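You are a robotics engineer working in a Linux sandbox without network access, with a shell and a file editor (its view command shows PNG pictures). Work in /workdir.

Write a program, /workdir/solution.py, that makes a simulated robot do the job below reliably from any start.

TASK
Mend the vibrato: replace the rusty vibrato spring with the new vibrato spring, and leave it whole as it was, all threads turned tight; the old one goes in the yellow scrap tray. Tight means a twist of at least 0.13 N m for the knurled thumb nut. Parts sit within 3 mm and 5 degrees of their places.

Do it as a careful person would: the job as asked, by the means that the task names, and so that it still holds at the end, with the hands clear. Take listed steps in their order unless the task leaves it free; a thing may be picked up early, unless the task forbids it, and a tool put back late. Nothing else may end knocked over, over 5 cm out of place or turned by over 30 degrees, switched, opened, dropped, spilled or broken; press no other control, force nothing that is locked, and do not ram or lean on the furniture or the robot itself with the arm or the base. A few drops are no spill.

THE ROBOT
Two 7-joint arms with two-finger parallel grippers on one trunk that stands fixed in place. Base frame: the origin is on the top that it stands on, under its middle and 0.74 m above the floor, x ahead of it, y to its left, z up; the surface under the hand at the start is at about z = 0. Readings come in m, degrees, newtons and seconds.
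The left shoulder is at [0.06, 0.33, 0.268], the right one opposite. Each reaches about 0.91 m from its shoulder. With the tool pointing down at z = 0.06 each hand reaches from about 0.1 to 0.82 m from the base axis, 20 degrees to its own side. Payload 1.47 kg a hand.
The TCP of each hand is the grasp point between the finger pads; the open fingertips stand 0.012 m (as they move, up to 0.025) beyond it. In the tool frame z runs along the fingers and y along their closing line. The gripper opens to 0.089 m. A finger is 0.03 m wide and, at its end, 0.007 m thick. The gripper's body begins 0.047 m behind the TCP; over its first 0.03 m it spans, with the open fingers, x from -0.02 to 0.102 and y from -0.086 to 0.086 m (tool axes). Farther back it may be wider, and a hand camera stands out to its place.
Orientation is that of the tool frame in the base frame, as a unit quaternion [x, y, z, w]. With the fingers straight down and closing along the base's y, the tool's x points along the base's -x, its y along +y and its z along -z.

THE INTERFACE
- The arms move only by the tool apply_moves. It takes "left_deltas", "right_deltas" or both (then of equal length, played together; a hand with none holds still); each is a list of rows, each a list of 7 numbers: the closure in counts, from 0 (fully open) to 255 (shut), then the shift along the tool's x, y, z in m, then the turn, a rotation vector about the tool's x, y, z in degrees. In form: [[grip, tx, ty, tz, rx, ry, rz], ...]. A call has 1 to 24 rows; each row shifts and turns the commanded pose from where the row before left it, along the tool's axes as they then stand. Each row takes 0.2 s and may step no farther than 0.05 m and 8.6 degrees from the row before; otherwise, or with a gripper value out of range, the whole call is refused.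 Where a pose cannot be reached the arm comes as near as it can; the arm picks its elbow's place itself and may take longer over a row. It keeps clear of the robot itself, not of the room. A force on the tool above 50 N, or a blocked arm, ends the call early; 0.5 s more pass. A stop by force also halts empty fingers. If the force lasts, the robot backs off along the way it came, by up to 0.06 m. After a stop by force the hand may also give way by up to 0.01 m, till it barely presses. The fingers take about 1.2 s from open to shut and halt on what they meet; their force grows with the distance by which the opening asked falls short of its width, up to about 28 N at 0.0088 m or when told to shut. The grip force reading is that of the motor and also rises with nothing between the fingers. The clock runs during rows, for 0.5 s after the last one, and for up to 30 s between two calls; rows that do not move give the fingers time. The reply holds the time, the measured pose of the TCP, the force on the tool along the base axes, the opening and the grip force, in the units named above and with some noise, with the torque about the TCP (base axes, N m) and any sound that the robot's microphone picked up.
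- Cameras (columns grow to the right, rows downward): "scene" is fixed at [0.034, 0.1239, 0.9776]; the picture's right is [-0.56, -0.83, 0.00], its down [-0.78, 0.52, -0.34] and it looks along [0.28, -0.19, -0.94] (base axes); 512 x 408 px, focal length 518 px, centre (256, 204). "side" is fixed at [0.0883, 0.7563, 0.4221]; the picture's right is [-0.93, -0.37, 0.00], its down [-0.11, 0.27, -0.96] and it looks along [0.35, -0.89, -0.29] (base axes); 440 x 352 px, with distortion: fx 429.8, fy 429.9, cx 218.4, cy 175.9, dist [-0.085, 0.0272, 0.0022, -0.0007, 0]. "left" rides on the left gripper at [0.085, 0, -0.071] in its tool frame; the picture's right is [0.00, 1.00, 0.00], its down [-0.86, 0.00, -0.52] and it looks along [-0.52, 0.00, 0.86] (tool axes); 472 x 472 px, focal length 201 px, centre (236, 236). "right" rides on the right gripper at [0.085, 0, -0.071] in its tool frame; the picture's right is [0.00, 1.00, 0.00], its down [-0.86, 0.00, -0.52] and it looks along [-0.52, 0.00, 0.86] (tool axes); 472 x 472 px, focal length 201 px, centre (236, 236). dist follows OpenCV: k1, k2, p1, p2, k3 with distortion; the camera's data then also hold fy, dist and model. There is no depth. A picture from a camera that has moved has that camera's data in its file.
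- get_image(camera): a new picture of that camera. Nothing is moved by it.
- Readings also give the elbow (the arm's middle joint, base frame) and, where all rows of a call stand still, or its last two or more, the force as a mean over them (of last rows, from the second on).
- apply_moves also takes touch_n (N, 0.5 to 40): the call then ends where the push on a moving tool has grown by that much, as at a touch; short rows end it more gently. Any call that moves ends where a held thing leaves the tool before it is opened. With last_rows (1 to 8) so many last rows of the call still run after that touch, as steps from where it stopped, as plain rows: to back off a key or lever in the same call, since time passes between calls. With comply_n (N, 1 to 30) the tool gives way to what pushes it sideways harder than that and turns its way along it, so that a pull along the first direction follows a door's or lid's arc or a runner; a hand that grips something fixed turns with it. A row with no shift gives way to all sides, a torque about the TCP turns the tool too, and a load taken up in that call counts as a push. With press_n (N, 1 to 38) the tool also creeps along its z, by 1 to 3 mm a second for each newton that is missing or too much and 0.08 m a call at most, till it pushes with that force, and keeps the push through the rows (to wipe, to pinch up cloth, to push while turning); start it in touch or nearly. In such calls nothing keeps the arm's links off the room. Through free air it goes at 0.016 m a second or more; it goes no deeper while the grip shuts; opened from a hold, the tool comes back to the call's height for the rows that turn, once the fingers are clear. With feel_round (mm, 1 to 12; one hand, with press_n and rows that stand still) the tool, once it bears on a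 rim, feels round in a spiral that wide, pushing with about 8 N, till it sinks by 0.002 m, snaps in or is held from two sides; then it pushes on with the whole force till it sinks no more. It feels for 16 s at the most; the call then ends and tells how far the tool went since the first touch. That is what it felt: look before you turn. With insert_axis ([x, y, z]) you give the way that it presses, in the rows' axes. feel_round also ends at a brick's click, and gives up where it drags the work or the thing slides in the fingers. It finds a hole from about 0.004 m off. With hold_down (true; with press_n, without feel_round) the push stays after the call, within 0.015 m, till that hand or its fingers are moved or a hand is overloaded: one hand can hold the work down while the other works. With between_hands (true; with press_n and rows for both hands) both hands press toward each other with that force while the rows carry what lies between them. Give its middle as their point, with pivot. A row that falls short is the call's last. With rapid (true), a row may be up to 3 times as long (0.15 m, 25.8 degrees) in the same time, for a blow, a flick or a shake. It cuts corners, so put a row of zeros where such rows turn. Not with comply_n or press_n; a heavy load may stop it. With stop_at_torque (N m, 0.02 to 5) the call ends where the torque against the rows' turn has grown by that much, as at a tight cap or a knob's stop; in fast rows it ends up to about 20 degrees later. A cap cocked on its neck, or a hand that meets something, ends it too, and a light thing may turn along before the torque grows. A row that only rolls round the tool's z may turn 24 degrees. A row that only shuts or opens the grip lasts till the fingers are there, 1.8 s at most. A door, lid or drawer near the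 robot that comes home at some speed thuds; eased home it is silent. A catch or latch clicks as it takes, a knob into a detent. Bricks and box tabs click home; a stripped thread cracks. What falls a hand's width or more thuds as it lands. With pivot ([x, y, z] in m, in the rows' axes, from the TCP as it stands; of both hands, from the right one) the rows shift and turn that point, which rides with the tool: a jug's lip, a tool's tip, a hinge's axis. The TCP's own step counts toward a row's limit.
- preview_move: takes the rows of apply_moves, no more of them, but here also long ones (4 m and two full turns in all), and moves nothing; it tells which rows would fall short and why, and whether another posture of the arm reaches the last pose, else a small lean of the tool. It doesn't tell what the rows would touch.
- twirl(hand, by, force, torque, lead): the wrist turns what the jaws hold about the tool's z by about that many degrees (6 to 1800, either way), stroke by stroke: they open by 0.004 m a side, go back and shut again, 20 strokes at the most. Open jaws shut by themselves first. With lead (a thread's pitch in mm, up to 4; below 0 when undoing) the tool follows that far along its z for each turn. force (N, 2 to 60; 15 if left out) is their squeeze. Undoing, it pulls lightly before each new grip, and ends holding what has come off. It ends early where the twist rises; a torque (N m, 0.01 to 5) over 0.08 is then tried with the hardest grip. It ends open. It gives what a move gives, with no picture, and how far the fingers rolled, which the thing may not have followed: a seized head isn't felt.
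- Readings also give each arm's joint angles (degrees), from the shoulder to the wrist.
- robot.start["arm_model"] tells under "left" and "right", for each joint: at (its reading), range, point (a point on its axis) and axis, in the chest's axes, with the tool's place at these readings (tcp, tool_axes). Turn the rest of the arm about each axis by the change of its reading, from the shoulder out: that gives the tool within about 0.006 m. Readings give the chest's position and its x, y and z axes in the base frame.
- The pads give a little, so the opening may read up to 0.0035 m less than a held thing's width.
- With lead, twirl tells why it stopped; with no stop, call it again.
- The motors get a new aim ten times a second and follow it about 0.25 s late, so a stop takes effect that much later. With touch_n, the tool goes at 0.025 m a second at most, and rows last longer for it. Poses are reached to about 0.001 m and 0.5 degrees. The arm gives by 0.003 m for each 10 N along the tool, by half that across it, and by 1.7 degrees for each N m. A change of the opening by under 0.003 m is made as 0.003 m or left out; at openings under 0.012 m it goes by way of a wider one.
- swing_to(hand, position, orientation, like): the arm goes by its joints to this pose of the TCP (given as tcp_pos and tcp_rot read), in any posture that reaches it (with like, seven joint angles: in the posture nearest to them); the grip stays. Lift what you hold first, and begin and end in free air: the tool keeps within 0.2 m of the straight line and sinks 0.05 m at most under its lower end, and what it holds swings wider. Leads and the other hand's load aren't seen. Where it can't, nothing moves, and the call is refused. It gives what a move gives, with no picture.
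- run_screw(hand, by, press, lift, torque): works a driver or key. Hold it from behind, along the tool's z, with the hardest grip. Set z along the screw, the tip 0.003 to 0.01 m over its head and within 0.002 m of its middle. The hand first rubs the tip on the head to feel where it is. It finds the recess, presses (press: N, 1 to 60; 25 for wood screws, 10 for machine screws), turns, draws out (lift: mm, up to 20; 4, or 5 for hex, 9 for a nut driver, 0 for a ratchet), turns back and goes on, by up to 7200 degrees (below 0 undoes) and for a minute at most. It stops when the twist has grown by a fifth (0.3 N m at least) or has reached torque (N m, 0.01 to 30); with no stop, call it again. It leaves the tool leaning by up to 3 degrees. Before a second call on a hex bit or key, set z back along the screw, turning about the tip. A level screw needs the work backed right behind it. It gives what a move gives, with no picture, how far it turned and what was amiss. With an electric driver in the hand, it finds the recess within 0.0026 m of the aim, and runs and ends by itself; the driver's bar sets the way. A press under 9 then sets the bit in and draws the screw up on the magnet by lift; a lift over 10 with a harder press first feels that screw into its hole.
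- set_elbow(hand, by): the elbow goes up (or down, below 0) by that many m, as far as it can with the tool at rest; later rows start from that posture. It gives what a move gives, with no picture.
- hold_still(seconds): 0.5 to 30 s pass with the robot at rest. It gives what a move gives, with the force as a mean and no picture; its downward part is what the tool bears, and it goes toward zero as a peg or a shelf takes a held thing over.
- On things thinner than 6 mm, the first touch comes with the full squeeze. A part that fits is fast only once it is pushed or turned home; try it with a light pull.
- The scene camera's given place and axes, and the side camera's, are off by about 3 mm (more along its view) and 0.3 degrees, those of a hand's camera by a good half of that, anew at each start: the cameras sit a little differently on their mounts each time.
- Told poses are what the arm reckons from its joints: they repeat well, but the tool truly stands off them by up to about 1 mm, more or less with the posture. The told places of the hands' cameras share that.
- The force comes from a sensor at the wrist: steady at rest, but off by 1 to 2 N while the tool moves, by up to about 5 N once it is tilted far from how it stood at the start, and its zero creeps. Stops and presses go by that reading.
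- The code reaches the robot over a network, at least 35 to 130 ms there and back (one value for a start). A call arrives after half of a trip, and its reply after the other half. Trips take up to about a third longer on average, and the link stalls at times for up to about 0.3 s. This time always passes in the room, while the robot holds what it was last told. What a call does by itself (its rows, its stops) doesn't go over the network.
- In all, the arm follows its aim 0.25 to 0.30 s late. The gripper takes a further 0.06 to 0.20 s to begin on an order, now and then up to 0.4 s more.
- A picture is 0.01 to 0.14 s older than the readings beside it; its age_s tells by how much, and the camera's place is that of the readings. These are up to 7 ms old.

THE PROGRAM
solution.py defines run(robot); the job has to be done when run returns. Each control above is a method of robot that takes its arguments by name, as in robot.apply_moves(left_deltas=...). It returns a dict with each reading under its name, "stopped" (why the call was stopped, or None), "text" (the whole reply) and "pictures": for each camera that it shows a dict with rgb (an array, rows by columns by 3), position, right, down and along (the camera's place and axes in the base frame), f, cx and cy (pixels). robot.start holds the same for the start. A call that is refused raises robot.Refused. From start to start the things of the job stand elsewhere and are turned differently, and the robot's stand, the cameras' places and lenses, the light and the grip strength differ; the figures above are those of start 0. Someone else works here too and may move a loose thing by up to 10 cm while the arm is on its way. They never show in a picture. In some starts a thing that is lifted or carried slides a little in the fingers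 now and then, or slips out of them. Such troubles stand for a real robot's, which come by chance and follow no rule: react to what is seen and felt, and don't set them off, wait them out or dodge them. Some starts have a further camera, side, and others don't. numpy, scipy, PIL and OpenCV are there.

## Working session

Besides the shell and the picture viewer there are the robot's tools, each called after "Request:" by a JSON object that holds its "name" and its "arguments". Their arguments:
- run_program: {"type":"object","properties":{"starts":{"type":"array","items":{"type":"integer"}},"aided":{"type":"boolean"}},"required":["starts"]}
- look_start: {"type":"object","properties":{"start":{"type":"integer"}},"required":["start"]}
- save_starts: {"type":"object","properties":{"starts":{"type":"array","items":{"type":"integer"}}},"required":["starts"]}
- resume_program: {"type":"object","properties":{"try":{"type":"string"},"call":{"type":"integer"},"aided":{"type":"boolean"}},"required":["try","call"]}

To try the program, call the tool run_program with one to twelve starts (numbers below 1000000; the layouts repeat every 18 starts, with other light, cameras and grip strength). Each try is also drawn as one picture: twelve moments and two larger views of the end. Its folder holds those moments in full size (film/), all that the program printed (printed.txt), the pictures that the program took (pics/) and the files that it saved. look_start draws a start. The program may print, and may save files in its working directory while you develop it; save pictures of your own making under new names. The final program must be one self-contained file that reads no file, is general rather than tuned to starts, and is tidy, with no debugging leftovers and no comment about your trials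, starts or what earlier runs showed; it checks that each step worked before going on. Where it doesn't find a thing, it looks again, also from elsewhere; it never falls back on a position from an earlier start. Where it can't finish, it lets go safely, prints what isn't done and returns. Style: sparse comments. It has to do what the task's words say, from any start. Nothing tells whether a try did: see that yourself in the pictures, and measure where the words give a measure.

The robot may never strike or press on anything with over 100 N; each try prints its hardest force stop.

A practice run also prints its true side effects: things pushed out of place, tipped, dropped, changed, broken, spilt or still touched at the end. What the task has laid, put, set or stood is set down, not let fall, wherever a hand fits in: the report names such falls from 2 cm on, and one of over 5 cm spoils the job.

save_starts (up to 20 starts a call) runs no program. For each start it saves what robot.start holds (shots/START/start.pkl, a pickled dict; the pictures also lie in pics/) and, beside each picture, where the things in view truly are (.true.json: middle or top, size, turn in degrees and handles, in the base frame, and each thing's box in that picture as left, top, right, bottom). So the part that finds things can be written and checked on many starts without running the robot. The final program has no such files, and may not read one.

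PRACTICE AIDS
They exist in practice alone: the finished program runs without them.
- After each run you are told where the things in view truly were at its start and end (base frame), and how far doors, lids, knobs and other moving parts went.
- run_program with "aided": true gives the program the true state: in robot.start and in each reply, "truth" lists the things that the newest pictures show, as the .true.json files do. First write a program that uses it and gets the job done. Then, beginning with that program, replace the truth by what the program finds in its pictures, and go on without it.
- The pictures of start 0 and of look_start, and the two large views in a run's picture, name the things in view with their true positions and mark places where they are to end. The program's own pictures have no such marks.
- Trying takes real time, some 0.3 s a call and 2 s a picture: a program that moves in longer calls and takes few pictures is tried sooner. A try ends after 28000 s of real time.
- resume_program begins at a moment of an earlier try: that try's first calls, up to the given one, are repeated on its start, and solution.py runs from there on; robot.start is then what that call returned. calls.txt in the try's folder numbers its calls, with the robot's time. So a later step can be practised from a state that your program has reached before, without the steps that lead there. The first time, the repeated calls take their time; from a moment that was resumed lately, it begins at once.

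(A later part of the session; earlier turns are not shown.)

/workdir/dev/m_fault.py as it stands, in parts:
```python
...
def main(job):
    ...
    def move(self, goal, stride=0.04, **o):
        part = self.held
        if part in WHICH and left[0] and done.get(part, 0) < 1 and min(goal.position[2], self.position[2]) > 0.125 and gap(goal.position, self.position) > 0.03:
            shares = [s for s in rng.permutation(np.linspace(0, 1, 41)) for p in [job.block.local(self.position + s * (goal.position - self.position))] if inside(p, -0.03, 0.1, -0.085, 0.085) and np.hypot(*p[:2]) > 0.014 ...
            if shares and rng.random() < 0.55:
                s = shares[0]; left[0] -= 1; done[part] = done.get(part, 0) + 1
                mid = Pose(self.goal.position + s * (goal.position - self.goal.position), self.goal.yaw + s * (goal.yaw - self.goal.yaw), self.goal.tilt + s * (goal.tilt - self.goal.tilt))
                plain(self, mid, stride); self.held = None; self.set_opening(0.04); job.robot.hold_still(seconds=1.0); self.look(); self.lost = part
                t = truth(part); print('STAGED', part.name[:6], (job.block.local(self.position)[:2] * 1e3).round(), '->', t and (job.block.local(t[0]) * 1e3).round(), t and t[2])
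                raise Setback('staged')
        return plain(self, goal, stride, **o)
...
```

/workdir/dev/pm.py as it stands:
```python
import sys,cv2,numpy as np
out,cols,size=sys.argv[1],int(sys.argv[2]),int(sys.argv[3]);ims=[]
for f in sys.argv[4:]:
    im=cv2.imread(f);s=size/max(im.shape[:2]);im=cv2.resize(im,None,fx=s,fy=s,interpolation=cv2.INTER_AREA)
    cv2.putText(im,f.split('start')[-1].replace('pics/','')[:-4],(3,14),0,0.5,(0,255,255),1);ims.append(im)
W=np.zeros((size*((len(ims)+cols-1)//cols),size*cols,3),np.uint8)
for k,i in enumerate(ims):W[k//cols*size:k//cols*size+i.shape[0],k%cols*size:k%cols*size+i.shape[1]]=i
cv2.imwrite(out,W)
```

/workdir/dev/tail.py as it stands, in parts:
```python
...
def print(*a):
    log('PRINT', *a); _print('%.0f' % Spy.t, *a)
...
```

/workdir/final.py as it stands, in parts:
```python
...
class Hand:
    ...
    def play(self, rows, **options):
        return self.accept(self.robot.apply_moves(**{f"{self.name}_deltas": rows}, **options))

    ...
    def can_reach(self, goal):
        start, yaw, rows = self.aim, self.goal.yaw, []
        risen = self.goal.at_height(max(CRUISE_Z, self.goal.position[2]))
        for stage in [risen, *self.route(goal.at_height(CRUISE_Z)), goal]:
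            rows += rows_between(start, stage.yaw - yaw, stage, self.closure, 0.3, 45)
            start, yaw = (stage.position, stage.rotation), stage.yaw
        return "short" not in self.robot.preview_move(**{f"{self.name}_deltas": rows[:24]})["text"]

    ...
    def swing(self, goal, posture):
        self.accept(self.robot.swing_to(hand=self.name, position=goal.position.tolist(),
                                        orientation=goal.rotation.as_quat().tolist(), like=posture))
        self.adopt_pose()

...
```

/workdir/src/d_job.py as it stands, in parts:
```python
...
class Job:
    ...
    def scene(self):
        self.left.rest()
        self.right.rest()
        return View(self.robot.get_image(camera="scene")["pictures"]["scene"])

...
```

View /workdir/runs/055_start133/film.png

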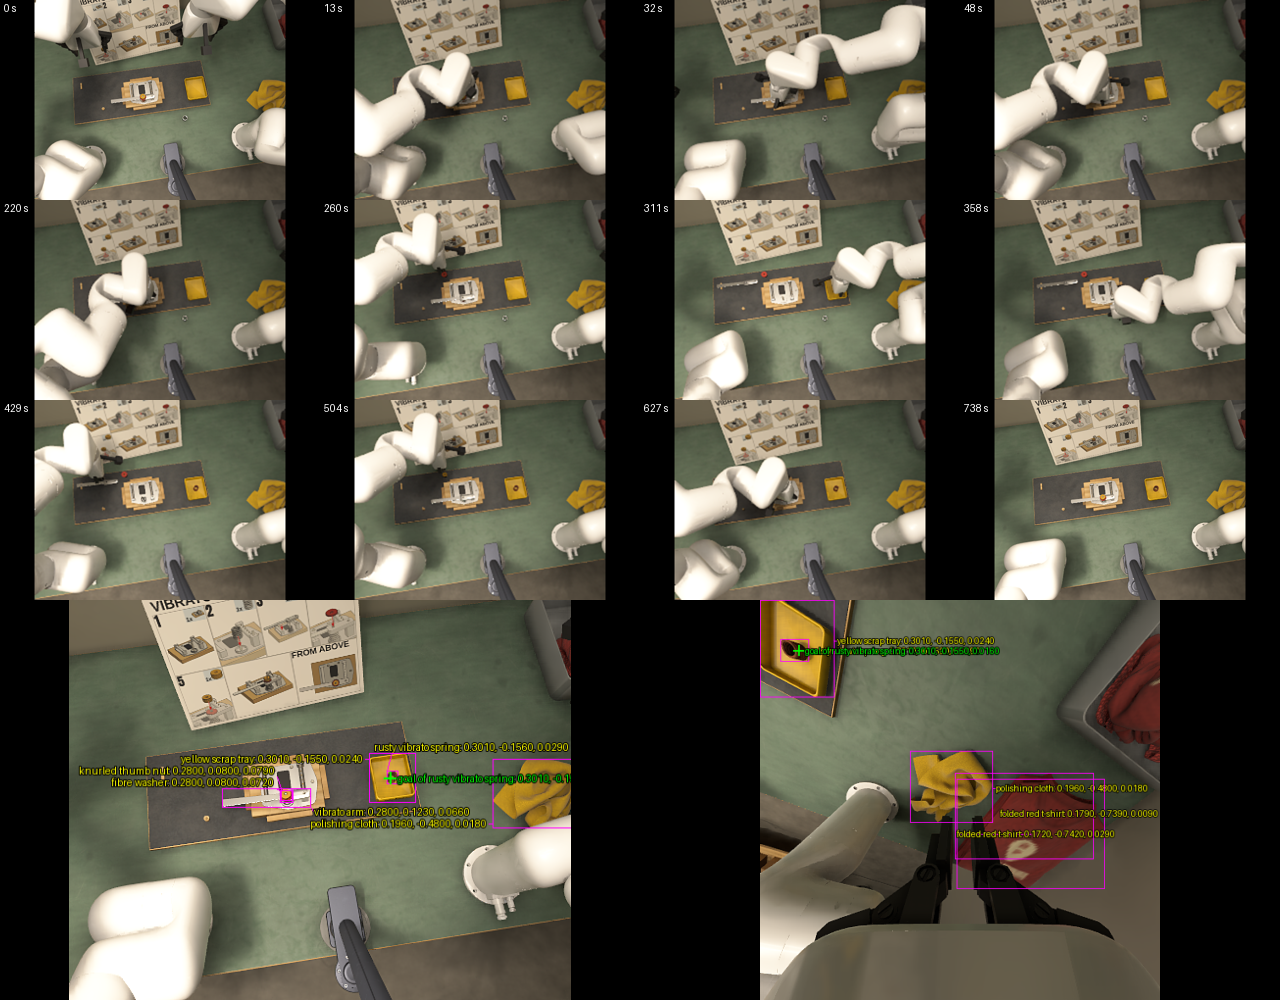

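```bash
cd /workdir && awk '{printf "%s:%s:%s ", $1,$2,$4; for(i=5;i<=NF;i++) printf "%s ", $i; if (NR%8==0) print ""}' runs/055_start133/calls.txt | sed 's/apply_moves/am/g; s/get_image/img/g; s/swing_to/sw/g; s/preview_move/pv/g; s/hold_still/hs/g'; echo; ls runs/055_start133/pics | grep png | tr '\n' ' '; python3 dev/pm.py v.png 4 380 runs/055_start130/pics/181_right.png runs/055_start130/pics/203_left.png runs/055_start130/pics/213_left.png runs/055_start130/pics/275_left.png runs/055_start132/pics/154_right.png runs/055_start132/pics/176_left.png runs/055_start132/pics/185_left.png runs/055_start132/pics/246_left.png
```

```text
1:2.8:sw 2:5.8:sw 3:5.9:img 4:9.3:am 5:9.4:img 6:13.5:am 7:13.5:img 8:14.3:am 
9:17.1:am 10:17.2:img 11:20.0:am 12:20.0:img 13:21.9:am 14:25.1:am 15:28.9:am 16:28.9:img 
17:31.7:am 18:31.8:img 19:34.6:am 20:34.6:img 21:36.4:am 22:40.0:am 23:41.5:set_elbow 24:41.5:img 
25:45.5:am 26:45.6:img 27:48.4:am 28:49.6:am 29:51.8:am 30:117.0:twirl 31:189.2:twirl 32:219.6:twirl 
33:220.4:am 34:221.8:am 35:221.9:pv 36:227.4:am 37:229.0:am 38:233.0:am 39:235.1:am 40:236.2:am 
41:237.8:am 42:239.4:am 43:239.4:img 44:241.0:am 45:242.6:am 46:244.8:am 47:246.0:am 48:248.0:am 
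49:248.1:pv 50:250.3:am 51:254.7:am 52:257.0:am 53:258.2:am 54:259.8:am 55:261.1:am 56:261.2:img 
57:262.8:am 58:264.6:am 59:266.8:am 60:268.2:am 61:270.4:am 62:270.4:pv 63:272.8:am 64:277.6:am 
65:279.8:am 66:281.0:am 67:282.6:am 68:283.4:am 69:285.6:am 70:289.7:am 71:289.8:img 72:292.2:am 
73:294.8:am 74:297.0:am 75:298.4:am 76:301.2:am 77:303.6:am 78:303.7:img 79:304.2:pv 80:305.4:am 
81:308.8:am 82:310.9:am 83:312.1:am 84:313.7:am 85:315.2:am 86:315.2:img 87:316.2:am 88:316.3:img 
89:317.6:am 90:317.6:img 91:318.9:am 92:321.0:am 93:321.1:img 94:323.0:am 95:324.8:am 96:324.8:img 
97:325.8:am 98:325.9:img 99:326.2:pv 100:327.2:am 101:331.0:am 102:333.6:am 103:335.0:am 104:336.6:am 
105:337.8:am 106:337.9:img 107:338.9:am 108:338.9:img 109:340.2:am 110:340.3:img 111:342.8:am 112:342.9:img 
113:344.9:am 114:344.9:img 115:346.4:am 116:346.4:img 117:348.4:am 118:348.5:img 119:348.8:pv 120:351.6:am 
121:355.4:am 122:358.0:am 123:359.4:am 124:360.4:am 125:361.8:am 126:364.0:am 127:366.8:am 128:366.8:img 
129:367.6:am 130:368.4:am 131:373.8:am 132:375.0:am 133:376.1:am 134:386.3:am 135:387.4:am 136:388.6:am 
137:390.0:am 138:391.3:am 139:391.4:img 140:393.4:am 141:394.3:am 142:397.5:am 143:398.7:am 144:399.5:am 
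145:403.0:am 146:404.5:set_elbow 147:406.7:am 148:406.8:img 149:408.5:am 150:408.6:img 151:409.0:pv 152:410.4:am 
153:414.0:am 154:416.8:am 155:418.0:am 156:419.7:am 157:421.2:am 158:422.4:am 159:422.5:img 160:425.1:am 
161:425.2:img 162:426.9:am 163:427.0:img 164:427.4:pv 165:429.2:am 166:432.8:am 167:435.4:am 168:436.8:am 
169:437.7:am 170:439.1:am 171:441.3:am 172:441.4:pv 173:442.2:am 174:446.2:am 175:448.2:am 176:449.4:am 
177:451.0:am 178:452.4:am 179:452.4:img 180:454.2:am 181:454.2:img 182:454.7:pv 183:456.1:am 184:459.7:am 
185:462.3:am 186:463.6:am 187:464.6:am 188:465.8:am 189:468.0:am 190:469.6:am 191:469.7:img 192:470.5:am 
193:471.5:am 194:475.5:am 195:476.7:am 196:477.9:am 197:479.2:am 198:479.3:img 199:481.1:am 200:481.9:am 
201:484.4:am 202:485.3:am 203:487.6:am 204:487.6:img 205:488.8:am 206:488.9:img 207:489.3:pv 208:490.8:am 
209:494.0:am 210:497.0:am 211:498.4:am 212:499.6:am 213:500.8:am 214:503.6:am 215:505.1:am 216:505.2:img 
217:506.0:am 218:507.2:am 219:508.8:am 220:509.8:am 221:512.6:am 222:513.7:am 223:514.9:am 224:515.9:am 
225:517.2:am 226:517.2:img 227:519.2:am 228:520.0:am 229:522.2:am 230:523.2:am 231:524.8:am 232:524.9:img 
233:526.2:am 234:526.3:img 235:527.7:am 236:527.8:img 237:528.2:pv 238:529.2:am 239:532.8:am 240:535.4:am 
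241:536.8:am 242:538.0:am 243:539.2:am 244:541.4:am 245:542.8:am 246:542.8:img 247:543.6:am 248:544.6:am 
249:546.3:am 250:547.5:am 251:564.7:am 252:565.7:am 253:627.3:twirl 254:628.6:am 255:689.6:twirl 256:691.7:am 
257:725.0:twirl 258:726.5:am 259:728.3:am 260:728.4:img 261:730.2:am 262:731.0:am 263:732.5:am 264:733.5:am 
265:735.1:am 266:737.7:am 
000_left.png 000_right.png 000_scene.png 000_side.png 004_scene.png 006_left.png 009_left.png 012_left.png 015_left.png 020_right.png 023_right.png 025_right.png 030_scene.png 032_left.png 054_left.png 069_left.png 085_right.png 093_right.png 102_right.png 104_right.png 106_right.png 109_scene.png 112_right.png 114_right.png 122_right.png 125_right.png 127_right.png 129_right.png 131_right.png 133_right.png 135_right.png 146_right.png 158_right.png 168_left.png 170_left.png 179_left.png 181_left.png 183_left.png 201_left.png 203_left.png 213_left.png 221_left.png 227_left.png 229_left.png 240_left.png 250_left.png 256_left.png 258_left.png 260_left.png 271_left.png 289_left.png 
```

View /workdir/v.png

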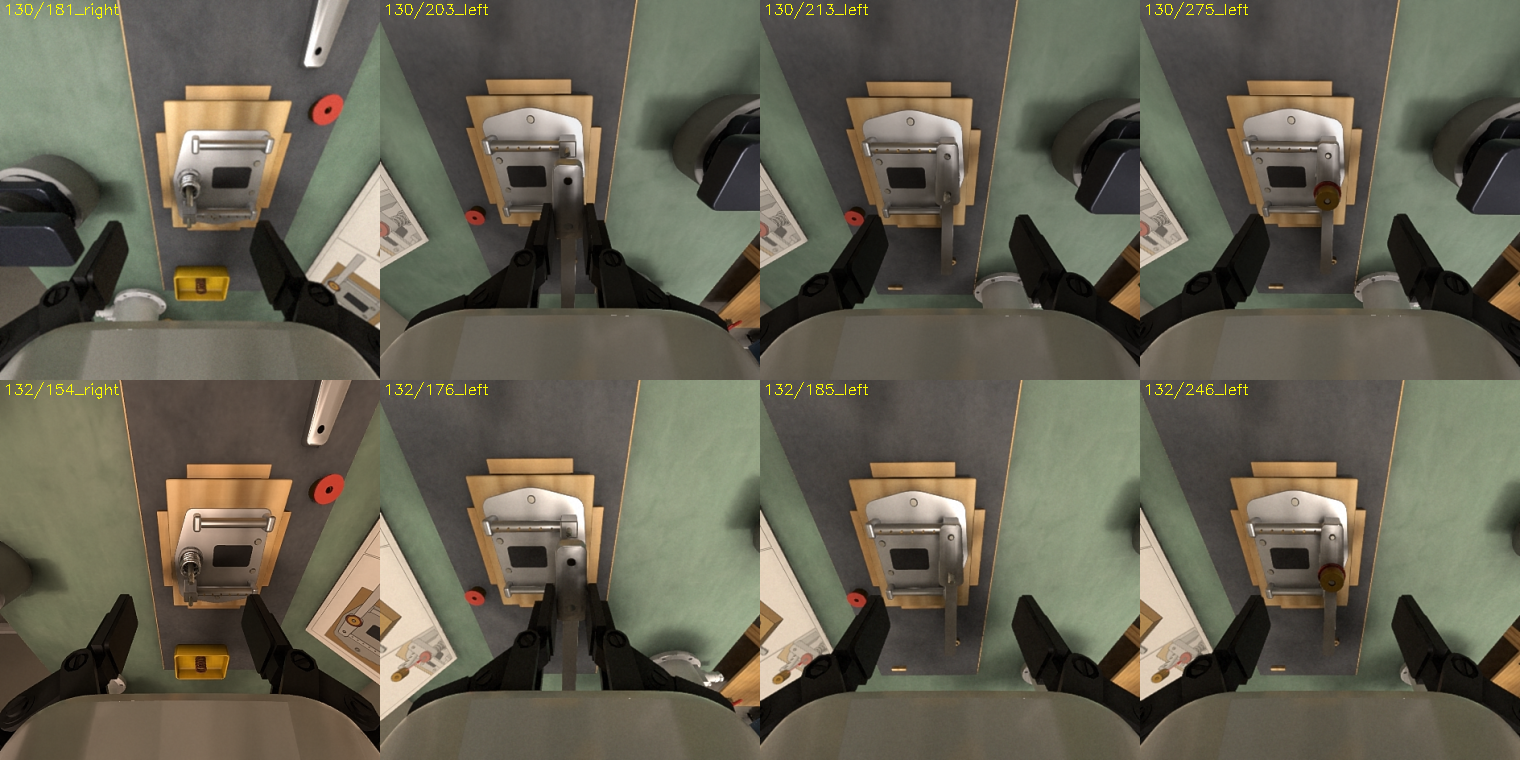

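```bash
cd /workdir && P=runs/055_start133/pics; python3 dev/pm.py v.png 4 380 $P/112_right.png $P/114_right.png $P/122_right.png $P/125_right.png $P/127_right.png $P/133_right.png $P/135_right.png $P/146_right.png $P/170_left.png $P/179_left.png $P/183_left.png $P/201_left.png; grep -n "def grab" -A75 src/d_job.py src/c_hand.py | head -150
```

```text
(no output)
```

View /workdir/v.png

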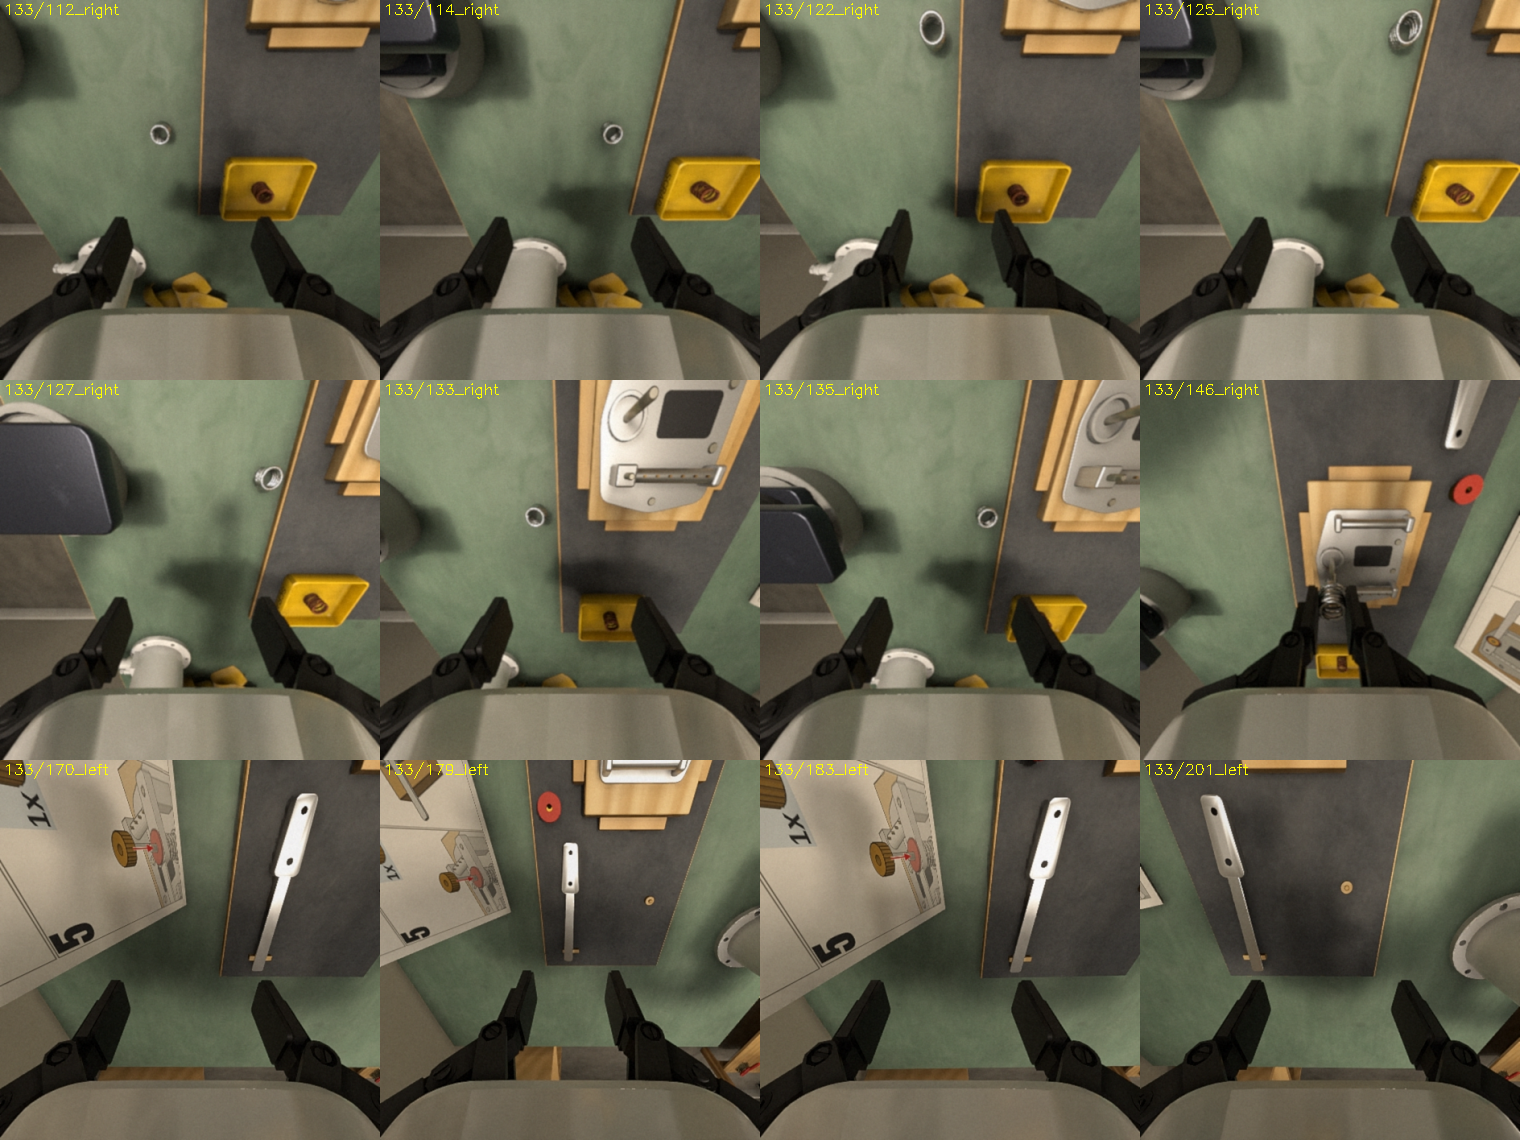

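```bash
cd /workdir && cat dev/build.sh && cat dev/tail.py | head -80 && sh dev/build.sh dev/tail.py && md5sum solution.py
```

```text
cd /workdir; cat src/*.py > final.py; cat final.py "$@" > solution.py; python -c "import ast;ast.parse(open('solution.py').read())" && wc -l final.py


# ======== development only
import pickle, time as _time, traceback
np.set_printoptions(suppress=True, precision=4, linewidth=200)
_LOG = open('log.txt', 'w')
def log(*a): _print(*a, file=_LOG, flush=True)
_print = print
def print(*a):
    log('PRINT', *a); _print('%.0f' % Spy.t, *a)
class Spy:
    T = {}; n = 0; t = 0; hook = None
    def __init__(s, robot): s.r = robot; s.start = robot.start; s.Refused = robot.Refused
    def __getattr__(s, name):
        def f(**k):
            if s.hook: s.hook(name, k)
            r = getattr(s.r, name)(**k); Spy.n += 1
            if r.get('truth'): Spy.T = {t['name']: t for t in r['truth']}
            if name == 'get_image':
                p = r['pictures'][k['camera']]; nm = '%03d_%s' % (Spy.n, k['camera'])
                q = dict(p); h = getattr(Spy.job, k['camera'], None) if k['camera'] != 'scene' else None
                if h: q['position'] = np.array(p['position']) - h.rotation.apply(h.lens_error)
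                pickle.dump((q, r.get('truth'), {}), open(nm + '.pkl', 'wb')); log(Spy.n, '   pic', nm)
            elif name == 'preview_move':
                if 'short' in r['text']: log(Spy.n, '   preview', r['text'][:130])
            else:
                h = k.get('hand') or ('left' if 'left_deltas' in k else 'right'); Spy.t = r['time_s']
                ex = [l[:110] for l in r['text'].split('\n') if not l.startswith(('left_', 'right_', 'chest', 'time_s', 'left joints', 'right joints', 'stopped', 'stops so far'))]
                o = {a: b for a, b in k.items() if a in ('touch_n', 'press_n', 'by')}
                log(Spy.n, '  ', h[0], r['time_s'], name[:5], len(k.get(h + '_deltas', [])), o or '', r[h + '_tcp_pos'], 'Fz', r[h + '_contact_force'][2], 'op', r[h + '_opening'], 'J', [int(j) for j in r[h + '_joint angles']], (r['stopped'] or '').replace('the force on the tool changed by as much as was asked', 'TOUCH')[:85], ex or '')
            return r
        return f
KEY = {NUT: 'knurled thumb nut', WASHER: 'fibre washer', ARM: 'vibrato arm', OLD_SPRING: 'rusty vibrato spring', NEW_SPRING: 'new vibrato spring'}
def truth(part):
    t = Spy.T.get(KEY[part])
    if not t: return None
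    c = np.array(t['centre'])
    if part is ARM: c = c + 0.043 * direction(t['yaw'], 90 - (t['tilt'] if t['tilt'] < 30 else 0))
    return c, t['yaw'], t['tilt']
def _show(x):
    if isinstance(x, (Hand, Part)): return x.name
    if isinstance(x, tuple): return [_show(i) for i in x]
    if isinstance(x, Sighting): return 'S(%s lean %.0f head %.1f q %.2f%s)' % (x.centre, x.lean, x.heading, x.quality, ' roll %.0f' % x.roll if x.roll else '')
    if isinstance(x, Pose): return 'P(%s %.0f %.0f)' % (x.position, x.yaw, x.tilt)
    if isinstance(x, (View, list)): return ''
    if isinstance(x, float): return round(x, 4)
    return x
def _wrap(name):
    f = getattr(Job, name)
    def g(self, *a, **k):
        if name not in ('choose', 'register', 'stack_height', 'find_tray'): log('>', name, *[_show(x) for x in a if name != 'choose'], _time.strftime('%M:%S'))
        r = f(self, *a, **k); ex = ''
        if name == 'inspect':
            t = truth(a[1]); ex = t and ('truth', t, 'err', r and ((r.centre - t[0]) * 1e3).round(1))
        if name in ('register', 'calibrate', 'find_block'):
            t = Spy.T.get('vibrato tailpiece'); ex = (self.block.origin, round(self.block.angle, 2), t and (t['centre'], t['yaw']))
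            if name == 'calibrate': ex += (a[0].lens_error * 1e3,)
            if name == 'register' and a[0].held and truth(a[0].held):
                h = a[0]; t = truth(h.held); ex += ('in hand', (h.rotation.inv().apply(t[0] - h.position) * 1e3).round(1), t[1:], 'thought', (h.offset * 1e3).round(1))
        if name == 'find_tray': t = Spy.T.get('yellow scrap tray'); ex = (self.tray, t and (t['centre'], t['yaw']))
        if r is not None or ex: log('<', name, _show(r), ex)
        return r
    setattr(Job, name, g)
for _n in 'find_block calibrate register find_tray inspect choose grasp take_from_stud set_down stack_height seat put_on_stud tighten recover turn_over topple tumble draw_out way_out'.split(): _wrap(_n)
PARTS = {p.name: p for p in KEY}
def dump(job):
    fr = lambda f: f and (f.origin.tolist(), float(f.angle))
    d = dict(scrapped=job.scrapped, block=fr(job.block), tray=fr(job.tray), stack={p.name: z for p, z in job.stack.items()},
             loose={p.name: (s.centre.tolist(), s.lean, s.heading, s.quality) for p, s in job.loose.items()},
             hands=[(h.lens_error.tolist(), h.closure, h.resting) for h in job.hands], model=job.robot.start['arm_model'])
    pickle.dump(d, open('state_%03d.st' % Spy.n, 'wb')); log('STATE', Spy.n)
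def restore(job, d):
    fr = lambda f: f and Frame(np.array(f[0]), f[1])
    job.block, job.tray = fr(d['block']), fr(d['tray']); job.stack = {PARTS[n]: z for n, z in d['stack'].items()}
    job.loose = {PARTS[n]: Sighting(np.array(s[0]), *s[1:]) for n, s in d['loose'].items()}
    job.prepared = True; job.scrapped = d.get('scrapped', OLD_SPRING not in job.stack)
    for h, (e, c, r) in zip(job.hands, d['hands']): h.lens_error, h.closure, h.resting = np.array(e), c, r
_next = Job.next_step
def next_step(self):
    if self.prepared and getattr(Spy, 'dumped', 0) != Spy.n: dump(self); Spy.dumped = Spy.n
1493 final.py
ee99be74feb78d315e6ff96214aa2755  solution.py
```

Request:
{"name": "run_program", "arguments": {"starts": [133], "aided": true}}

```text
start 133: the program ran to its end; ended at 634 s after 210 calls; force stops 0; side effects: none; picture: runs/056_start133/film.png
truly, at the start (base frame, m): new vibrato spring middle [0.178, -0.085, 0.013], turned -14.0 degrees; vibrato arm middle [0.282, 0.123, 0.066], turned -90.0 degrees; fibre washer middle [0.282, 0.08, 0.072], turned -90.0 degrees; knurled thumb nut middle [0.282, 0.08, 0.079], turned -90.0 degrees; rusty vibrato spring middle [0.282, 0.08, 0.048], turned -90.0 degrees; scrap tray top [0.303, -0.155, 0.016], turned -90.0 degrees; vibrato tailpiece middle [0.318, 0.08, 0.048], turned -90.0 degrees; yellow scrap tray middle [0.303, -0.155, 0.024], turned -90.0 degrees; vibrato leaflet middle [0.608, 0.081, 0.133], turned -85.0 degrees; grey work board middle [0.333, 0.09, 0.012], turned -90.0 degrees
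truly, at the end (base frame, m): new vibrato spring middle [0.282, 0.081, 0.048], turned -16.0 degrees; vibrato arm middle [0.284, 0.124, 0.066], turned -91.0 degrees; fibre washer middle [0.283, 0.08, 0.072], turned -91.0 degrees; knurled thumb nut middle [0.282, 0.081, 0.079], turned 77.0 degrees; rusty vibrato spring middle [0.304, -0.155, 0.029], turned -100.0 degrees; scrap tray top [0.304, -0.154, 0.016], turned -90.0 degrees; polishing cloth middle [0.196, -0.48, 0.018], its own corners [[0.13, -0.416, 0.001], [0.102, -0.496, 0.023], [0.252, -0.476, 0.001], [0.221, -0.374, 0.001]], 25% lying open; yellow scrap tray middle [0.304, -0.154, 0.024], turned -90.0 degrees; folded red t-shirt middle [0.172, -0.742, 0.029], turned -89.0 degrees; folded red t-shirt middle [0.179, -0.739, 0.009], turned -91.0 degrees
634 The vibrato is mended.
```

```bash
cd /workdir && cat > solution.py <<'E'
def run(robot):
    for l in robot.start['text'].split('\n'):
        if 'stop' in l or 'time_s' in l or 'tcp_pos' in l or 'contact_force' in l or 'opening' in l:
            print(l[:200])
E
grep -h "stops so far" -r runs/*/printed.txt runs/*/log.txt 2>/dev/null | sort | uniq -c | sort -rn | head -5
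```

```text
      2 stops so far: 1, the hardest at 50 N
      2    >> ['stops so far: 1, the hardest at 50 N', 'fingers rolled: 720.0', 'strokes: 6']
      1    >> ['stops so far: 1, the hardest at 50 N', 'fingers rolled: 720.0', 'strokes: 5']
      1    >> ['stops so far: 1, the hardest at 50 N', 'fingers rolled: 21.0', 'strokes: 2', 'stopped: the twist at the wrist rose to the torque asked for']
```

Request:
{"name": "resume_program", "arguments": {"try": "runs/055_start133", "call": 145}}

```text
start 133: the program ran to its end; ended at 403 s after 0 calls; force stops 0; side effects: none; picture: runs/057_start133/film.png
truly, at the start (base frame, m): new vibrato spring middle [0.178, -0.085, 0.013], turned -14.0 degrees; vibrato arm middle [0.282, 0.123, 0.066], turned -90.0 degrees; fibre washer middle [0.282, 0.08, 0.072], turned -90.0 degrees; knurled thumb nut middle [0.282, 0.08, 0.079], turned -90.0 degrees; rusty vibrato spring middle [0.282, 0.08, 0.048], turned -90.0 degrees; scrap tray top [0.303, -0.155, 0.016], turned -90.0 degrees; vibrato tailpiece middle [0.318, 0.08, 0.048], turned -90.0 degrees; yellow scrap tray middle [0.303, -0.155, 0.024], turned -90.0 degrees; vibrato leaflet middle [0.608, 0.081, 0.133], turned -85.0 degrees; grey work board middle [0.333, 0.09, 0.012], turned -90.0 degrees
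truly, at the end (base frame, m): new vibrato spring middle [0.281, 0.079, 0.049], turned 76.0 degrees; vibrato arm middle [0.392, 0.278, 0.017], turned -90.0 degrees; fibre washer middle [0.418, 0.152, 0.025], turned -90.0 degrees; knurled thumb nut middle [0.418, 0.15, 0.018], turned 90.0 degrees; rusty vibrato spring middle [0.302, -0.156, 0.029], turned -90.0 degrees; scrap tray top [0.303, -0.155, 0.016], turned -90.0 degrees; polishing cloth middle [0.196, -0.48, 0.018], its own corners [[0.13, -0.416, 0.001], [0.102, -0.496, 0.023], [0.252, -0.476, 0.001], [0.221, -0.374, 0.001]], 25% lying open; yellow scrap tray middle [0.303, -0.155, 0.024], turned -90.0 degrees; folded red t-shirt middle [0.172, -0.742, 0.029], turned -89.0 degrees; folded red t-shirt middle [0.179, -0.739, 0.009], turned -91.0 degrees
time_s: 403.0
left_tcp_pos: [0.2996, 0.4504, 0.2994]
left_contact_force: [0.6, 0.3, 0.2]
left_opening: 0.0335
right_tcp_pos: [0.2998, -0.4498, 0.3011]
right_contact_force: [0.3, 0.2, -0.3]
right_opening: 0.0136
```

Request:
{"name": "resume_program", "arguments": {"try": "runs/055_start133", "call": 251}}

```text
start 133: the program ran to its end; ended at 573 s after 0 calls; force stops 0; side effects: vb nut is still touched; picture: runs/058_start133/film.png
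truly, at the start (base frame, m): new vibrato spring middle [0.178, -0.085, 0.013], turned -14.0 degrees; vibrato arm middle [0.282, 0.123, 0.066], turned -90.0 degrees; fibre washer middle [0.282, 0.08, 0.072], turned -90.0 degrees; knurled thumb nut middle [0.282, 0.08, 0.079], turned -90.0 degrees; rusty vibrato spring middle [0.282, 0.08, 0.048], turned -90.0 degrees; scrap tray top [0.303, -0.155, 0.016], turned -90.0 degrees; vibrato tailpiece middle [0.318, 0.08, 0.048], turned -90.0 degrees; yellow scrap tray middle [0.303, -0.155, 0.024], turned -90.0 degrees; vibrato leaflet middle [0.608, 0.081, 0.133], turned -85.0 degrees; grey work board middle [0.333, 0.09, 0.012], turned -90.0 degrees
truly, at the end (base frame, m): new vibrato spring middle [0.281, 0.079, 0.049], turned 114.0 degrees; vibrato arm middle [0.163, 0.193, 0.005], turned -99.0 degrees; fibre washer middle [0.305, 0.09, 0.036], turned -91.0 degrees; knurled thumb nut middle [0.28, 0.078, 0.085], turned 90.0 degrees; rusty vibrato spring middle [0.301, -0.158, 0.029], turned -90.0 degrees; scrap tray top [0.302, -0.157, 0.016], turned -90.0 degrees; vibrato tailpiece middle [0.316, 0.078, 0.048], turned -90.0 degrees; grey work board middle [0.331, 0.088, 0.012], turned -90.0 degrees; yellow scrap tray middle [0.302, -0.157, 0.024], turned -90.0 degrees; polishing cloth middle [0.196, -0.48, 0.018], its own corners [[0.13, -0.416, 0.001], [0.102, -0.496, 0.023], [0.252, -0.476, 0.001], [0.221, -0.374, 0.001]], 25% lying open; vibrato leaflet middle [0.608, 0.081, 0.133], turned -85.0 degrees; folded red t-shirt middle [0.172, -0.742, 0.029], turned -89.0 degrees; folded red t-shirt middle [0.179, -0.739, 0.009], turned -91.0 degrees
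time_s: 572.6
left_tcp_pos: [0.2807, 0.0783, 0.1051]
left_contact_force: [-1.2, -1.5, 0.2]
left_opening: 0.0208
right_tcp_pos: [0.3001, -0.4499, 0.3013]
right_contact_force: [0.1, -0.4, -0.4]
right_opening: 0.0136
stopped in row 2 (left hand): it sank and bears again, or is held from two sides; the commanded pose is now the measured one
```

```bash
cd /workdir && cp dev/cand_055.py solution.py && md5sum solution.py && for f in $(grep -l -E "stops so far|above 50|over 50|50 N" runs/*/printed.txt runs/*/log.txt 2>/dev/null); do echo == $f; grep -n -m2 -B6 -E "stops so far|50 N" $f | cut -c1-260; done | head -60; grep -h -o -E "\] [a-z][^\[]{10,85}" runs/*/log.txt | grep -i -E "stopp|force|block" | sed -E 's/row [0-9]+/row N/; s/[0-9]+(\.[0-9]+)?/#/g' | sort | uniq -c | sort -rn | head -20
```

```text
a0b3ba953bbd0a14bce6bcbae58f1318  solution.py
== runs/008_start0/printed.txt
8-fine | p [0.2697, 0.2803, 0.0393] F [0.2, 0.2, 0.3] op 0.036 ff 0.1 J7 -154.1 stop 
9-grip 255 | p [0.2697, 0.2803, 0.0393] F [0.1, 0.2, 0.4] op 0.022 ff 28.3 J7 -154.1 stop 
10-fine | p [0.2813, 0.0307, 0.1148] F [0.1, 0.2, -0.1] op 0.022 ff 28.2 J7 137.2 stop 
11-go [0.2816 0.0303 0.0998] | p [0.281, 0.0304, 0.107] F [0.2, -1.1, -0.5] op 0.022 ff 27.8 J7 137.7 stop stopped in row 5 (left hand): 
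12-   truth knurled thumb nut [0.282, 0.031, 0.085] -1.0 0
13-twirl | p [0.2811, 0.0299, 0.1061] F [0.1, 0.3, 0.2] op 0.0328 ff 0.0 J7 -39.9 stop 
14:   >> ['stops so far: 1, the hardest at 50 N', 'fingers rolled: 720.0', 'strokes: 5']
15-   truth fibre washer [0.282, 0.03, 0.073] -89.0 0
16-   truth knurled thumb nut [0.281, 0.03, 0.083] -1.0 0
17-twirl | p [0.2809, 0.03, 0.1043] F [0.1, 0.2, 0.2] op 0.0328 ff 0.0 J7 -39.7 stop 
18:   >> ['stops so far: 1, the hardest at 50 N', 'fingers rolled: 720.0', 'strokes: 6']
== runs/047_start10/printed.txt
15-right_finger_force: 0.0
16-right_joint angles: [-167.0, 49.0, 153.7, 139.4, -19.6, 86.7, -33.9]
17-right_elbow: [-0.1199, -0.3951, 0.496]
18-left joints allow a turn about the tool's z of: [210.0, -180.0]
19-chest position: [-0.0001, -0.0, 0.268]
20-chest axes: [[1.0, 0.0, 0.0], [0.0, 1.0, 0.0], [0.0, 0.0, 1.0]]
21:stops so far: 1, the hardest at 50 N
22:stopped in row 3 (left hand): the force on the tool passed its limit at 50 N (th
== runs/010_start2/log.txt
8-l 145.1 twirl | p [0.2817 0.081  0.1049] F [0.3, 0.4, 0.3] op 0.0318 0.0 J [-6, -24, 56, 153, 30, 45, 175]  ['fingers rolled: -900.0', 'strokes: 6']
9-l 174.9 twirl | p [0.2815 0.081  0.1104] F [0.2, 0.1, -0.1] op 0.0206 27.7 J [-10, -29, 60, 152, 35, 48, 172] it has come off its thread and is still held ['fingers rolled: -360.0', 'strokes: 3', 'stopped: it has come off its thread and is still held']
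10-  TRUTH n_off knurled thumb nut [0.282, 0.081, 0.09] -30.0 1 in tool [-0.4  0.4 20.4]
11-l 175.9 go [0.2815 0.081  0.125 ] | p [0.2817 0.0811 0.1259] F [0.3, 0.3, -0.2] op 0.0206 27.7 J [-12, -33, 60, 150, 36, 53, 170]  
12-  TRUTH n_up knurled thumb nut [0.282, 0.081, 0.105] -30.0 1 in tool [-0.3  0.  20.9]
13-l 179.4 go [0.327 0.27  0.12 ] | p [0.3016 0.1644 0.1221] F [0.1, 0.3, 0.0] op 0.0 21.4 J [6, -29, 29, 160, 19, 47, 64] stopped in row 13 (left hand): the held thing left the tool; the commanded pose is now the 
14:l 180.6 go [0.3016 0.1644 0.05  ] | p [0.3032 0.1642 0.0551] F [3.1, -1.4, 0.6] op 0.0053 0.1 J [3, -14, 34, 163, 17, 30, 66] stopped in row 2 (left hand): the force on the tool passed its limit at 50 N (the readings 
== runs/019_start2/log.txt
== runs/046_start10/log.txt
98-> way_out washer S([0.302  0.0976 0.0355] lean 0 head 0.0 q 0.67) 14:26
99-< way_out [ 0.026 -0.015  0.   ] 
100-< choose P([0.308  0.0976 0.062 ] 180 0) 
101-72    l 288.3 apply 11  [0.3076, 0.0976, 0.1315] Fz -0.3 op 0.0 J [8, -20, 35, 151, 15, 46, 31]  
102-73    l 291.3 apply 12 {'touch_n': 3} [0.3079, 0.0979, 0.0719] Fz -0.1 op 0.0 J [6, -9, 38, 154, 10, 33, 35]  
103-74    l 293.4 apply 7 {'touch_n': 3.0} [0.3085, 0.0974, 0.0606] Fz 0.5 op 0.0 J [5, -6, 39, 154, 8, 30, 36] stopped in row 7 (left hand): TOUCH; the commanded pose now lies on the row's line, a 
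104:75    l 294.4 apply 11 {'press_n': 4} [0.3092, 0.0966, 0.0607] Fz 1.2 op 0.0 J [5, -6, 39, 154, 8, 30, 37] stopped in row 3 (left hand): the force on the tool passed its limit at 50 N (the rea 
== runs/047_start10/log.txt
1:25    l 294.4 apply 11 {'press_n': 4, 'touch_n': 12} [0.3093, 0.0967, 0.0609] Fz 1.2 op 0.0 J [5, -6, 39, 154, 8, 30, 37] stopped in row 3 (left hand): the force on the tool passed its limit at 50 N (the rea 
--
16-right_finger_force: 0.0
17-right_joint angles: [-167.0, 49.0, 153.7, 139.4, -19.6, 86.7, -33.9]
18-right_elbow: [-0.1199, -0.3951, 0.496]
19-left joints allow a turn about the tool's z of: [210.0, -180.0]
20-chest position: [-0.0001, -0.0, 0.268]
21-chest axes: [[1.0, 0.0, 0.0], [0.0, 1.0, 0.0], [0.0, 0.0, 1.0]]
22:stops so far: 1, the hardest at 50 N
== runs/050_start12/log.txt
1586-< inspect None ('truth', (array([ 0.019, -0.264,  0.011]), 56.0, 90), 'err', None)
1587-1305    l 1842.1 apply 1  [-0.0314, -0.0752, 0.1706] Fz 0.6 op 0.0885 J [-1, 21, 108, 132, -24, 56, 31]  
1588-1306    l 1843.0 apply 11  [-0.0312, -0.0754, 0.1705] Fz 0.5 op 0.0885 J [-1, 21, 107, 132, -23, 56, 31]  ["left hand out of reach, approached as far as the arm can: row 1 (row 1: the arm would meet the robot's body; s"]
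1589-1307    l 1843.8 apply 16  [-0.0312, -0.0754, 0.1704] Fz 0.6 op 0.0885 J [-1, 21, 107, 132, -23, 56, 31]  ["left hand out of reach, approached as far as the arm can: row 1 (row 1: the arm would meet the robot's body; s"]
1590-> inspect right new spring S([ 0.0061 -0.2579  0.02  ] lean 0 head 0.0 q 0.00) 13:00
1591-1308    r 1846.0 apply 8  [0.2267, -0.1437, 0.2992] Fz 0.7 op 0.0888 J [-92, 52, 154, 141, -20, 88, 12]  
1592:1309    r 1848.2 apply 8  [0.0157, -0.1442, 0.1692] Fz -0.1 op 0.0888 J [-55, 67, 158, 170, -19, 74, 37] stopped in row 8 (right hand): the force on the tool passed its limit at 50 N (the re ['right hand out of reach, approached as far as the arm can: row
== runs/050_start13/log.txt
== runs/050_start14/log.txt
155-119    pic 119_right
156-120    r 445.7 apply 10  [0.4258, 0.2716, 0.1858] Fz -0.2 op 0.0888 J [52, 65, 30, 24, -27, 92, -7]  ['right hand out of reach, approached as far as the arm can: row 1 (row 1: the arm is stretched; short by 0.037 ', 'hardest press of base, trunk or arm so 
    592 ] stopped in row N (left hand): TOUCH; the commanded pose now lies on the row's line, a 
    203 ] stopped in row N (right hand): TOUCH; the commanded pose now lies on the row's line,  
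    155 ] stopped in row N (left hand): TOUCH; the commanded pose now lies on the row's line,  
     75 ] stopped in row N (right hand): TOUCH; the commanded pose now lies on the row's line, 
     60 ] stopped in row N (left hand): it sank and bears again, or is held from two sides; the 
     35 ] stopped in row N (left hand): the force on the tool changed by as much as was asked; t
     25 ] stopped in row N (left hand): the held thing left the tool; the commanded pose is now 
     16 ] stopped in row N (right hand): the force on the tool changed by as much as was asked; 
     13 ] stopped in row N (left hand): the force on the tool changed by as much as was asked;  
     13 ] stopped in row N (left hand): the force on the tool changed by as much as was asked; 
      8 ] stopped in row N (right hand): the force on the tool changed by as much as was asked;
      7 ] stopped in row N (right hand): it sank and bears again, or is held from two sides; th 
      6 ] stopped in row N (left hand): the held thing left the tool; the commanded pose is no 
      4 ] stopped in row N (right hand): the held thing left the tool; the commanded pose is no 
      3 ] stopped in row N (left hand): the force on the tool passed its limit at # N (the rea 
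      2 ] stopped in row N (right hand): the force on the tool changed by as much as was asked 
      2 ] stopped in row N (left hand): the held thing left the tool; the commanded pose is now
      2 ] stopped in row N (left hand): the arm was blocked (hand on the other arm); the comman 
      1 ] stopped in row N (right hand): the force on the tool passed its limit at # N (the re 
      1 ] stopped in row N (left hand): the force on the tool passed its limit at # N (the read
```

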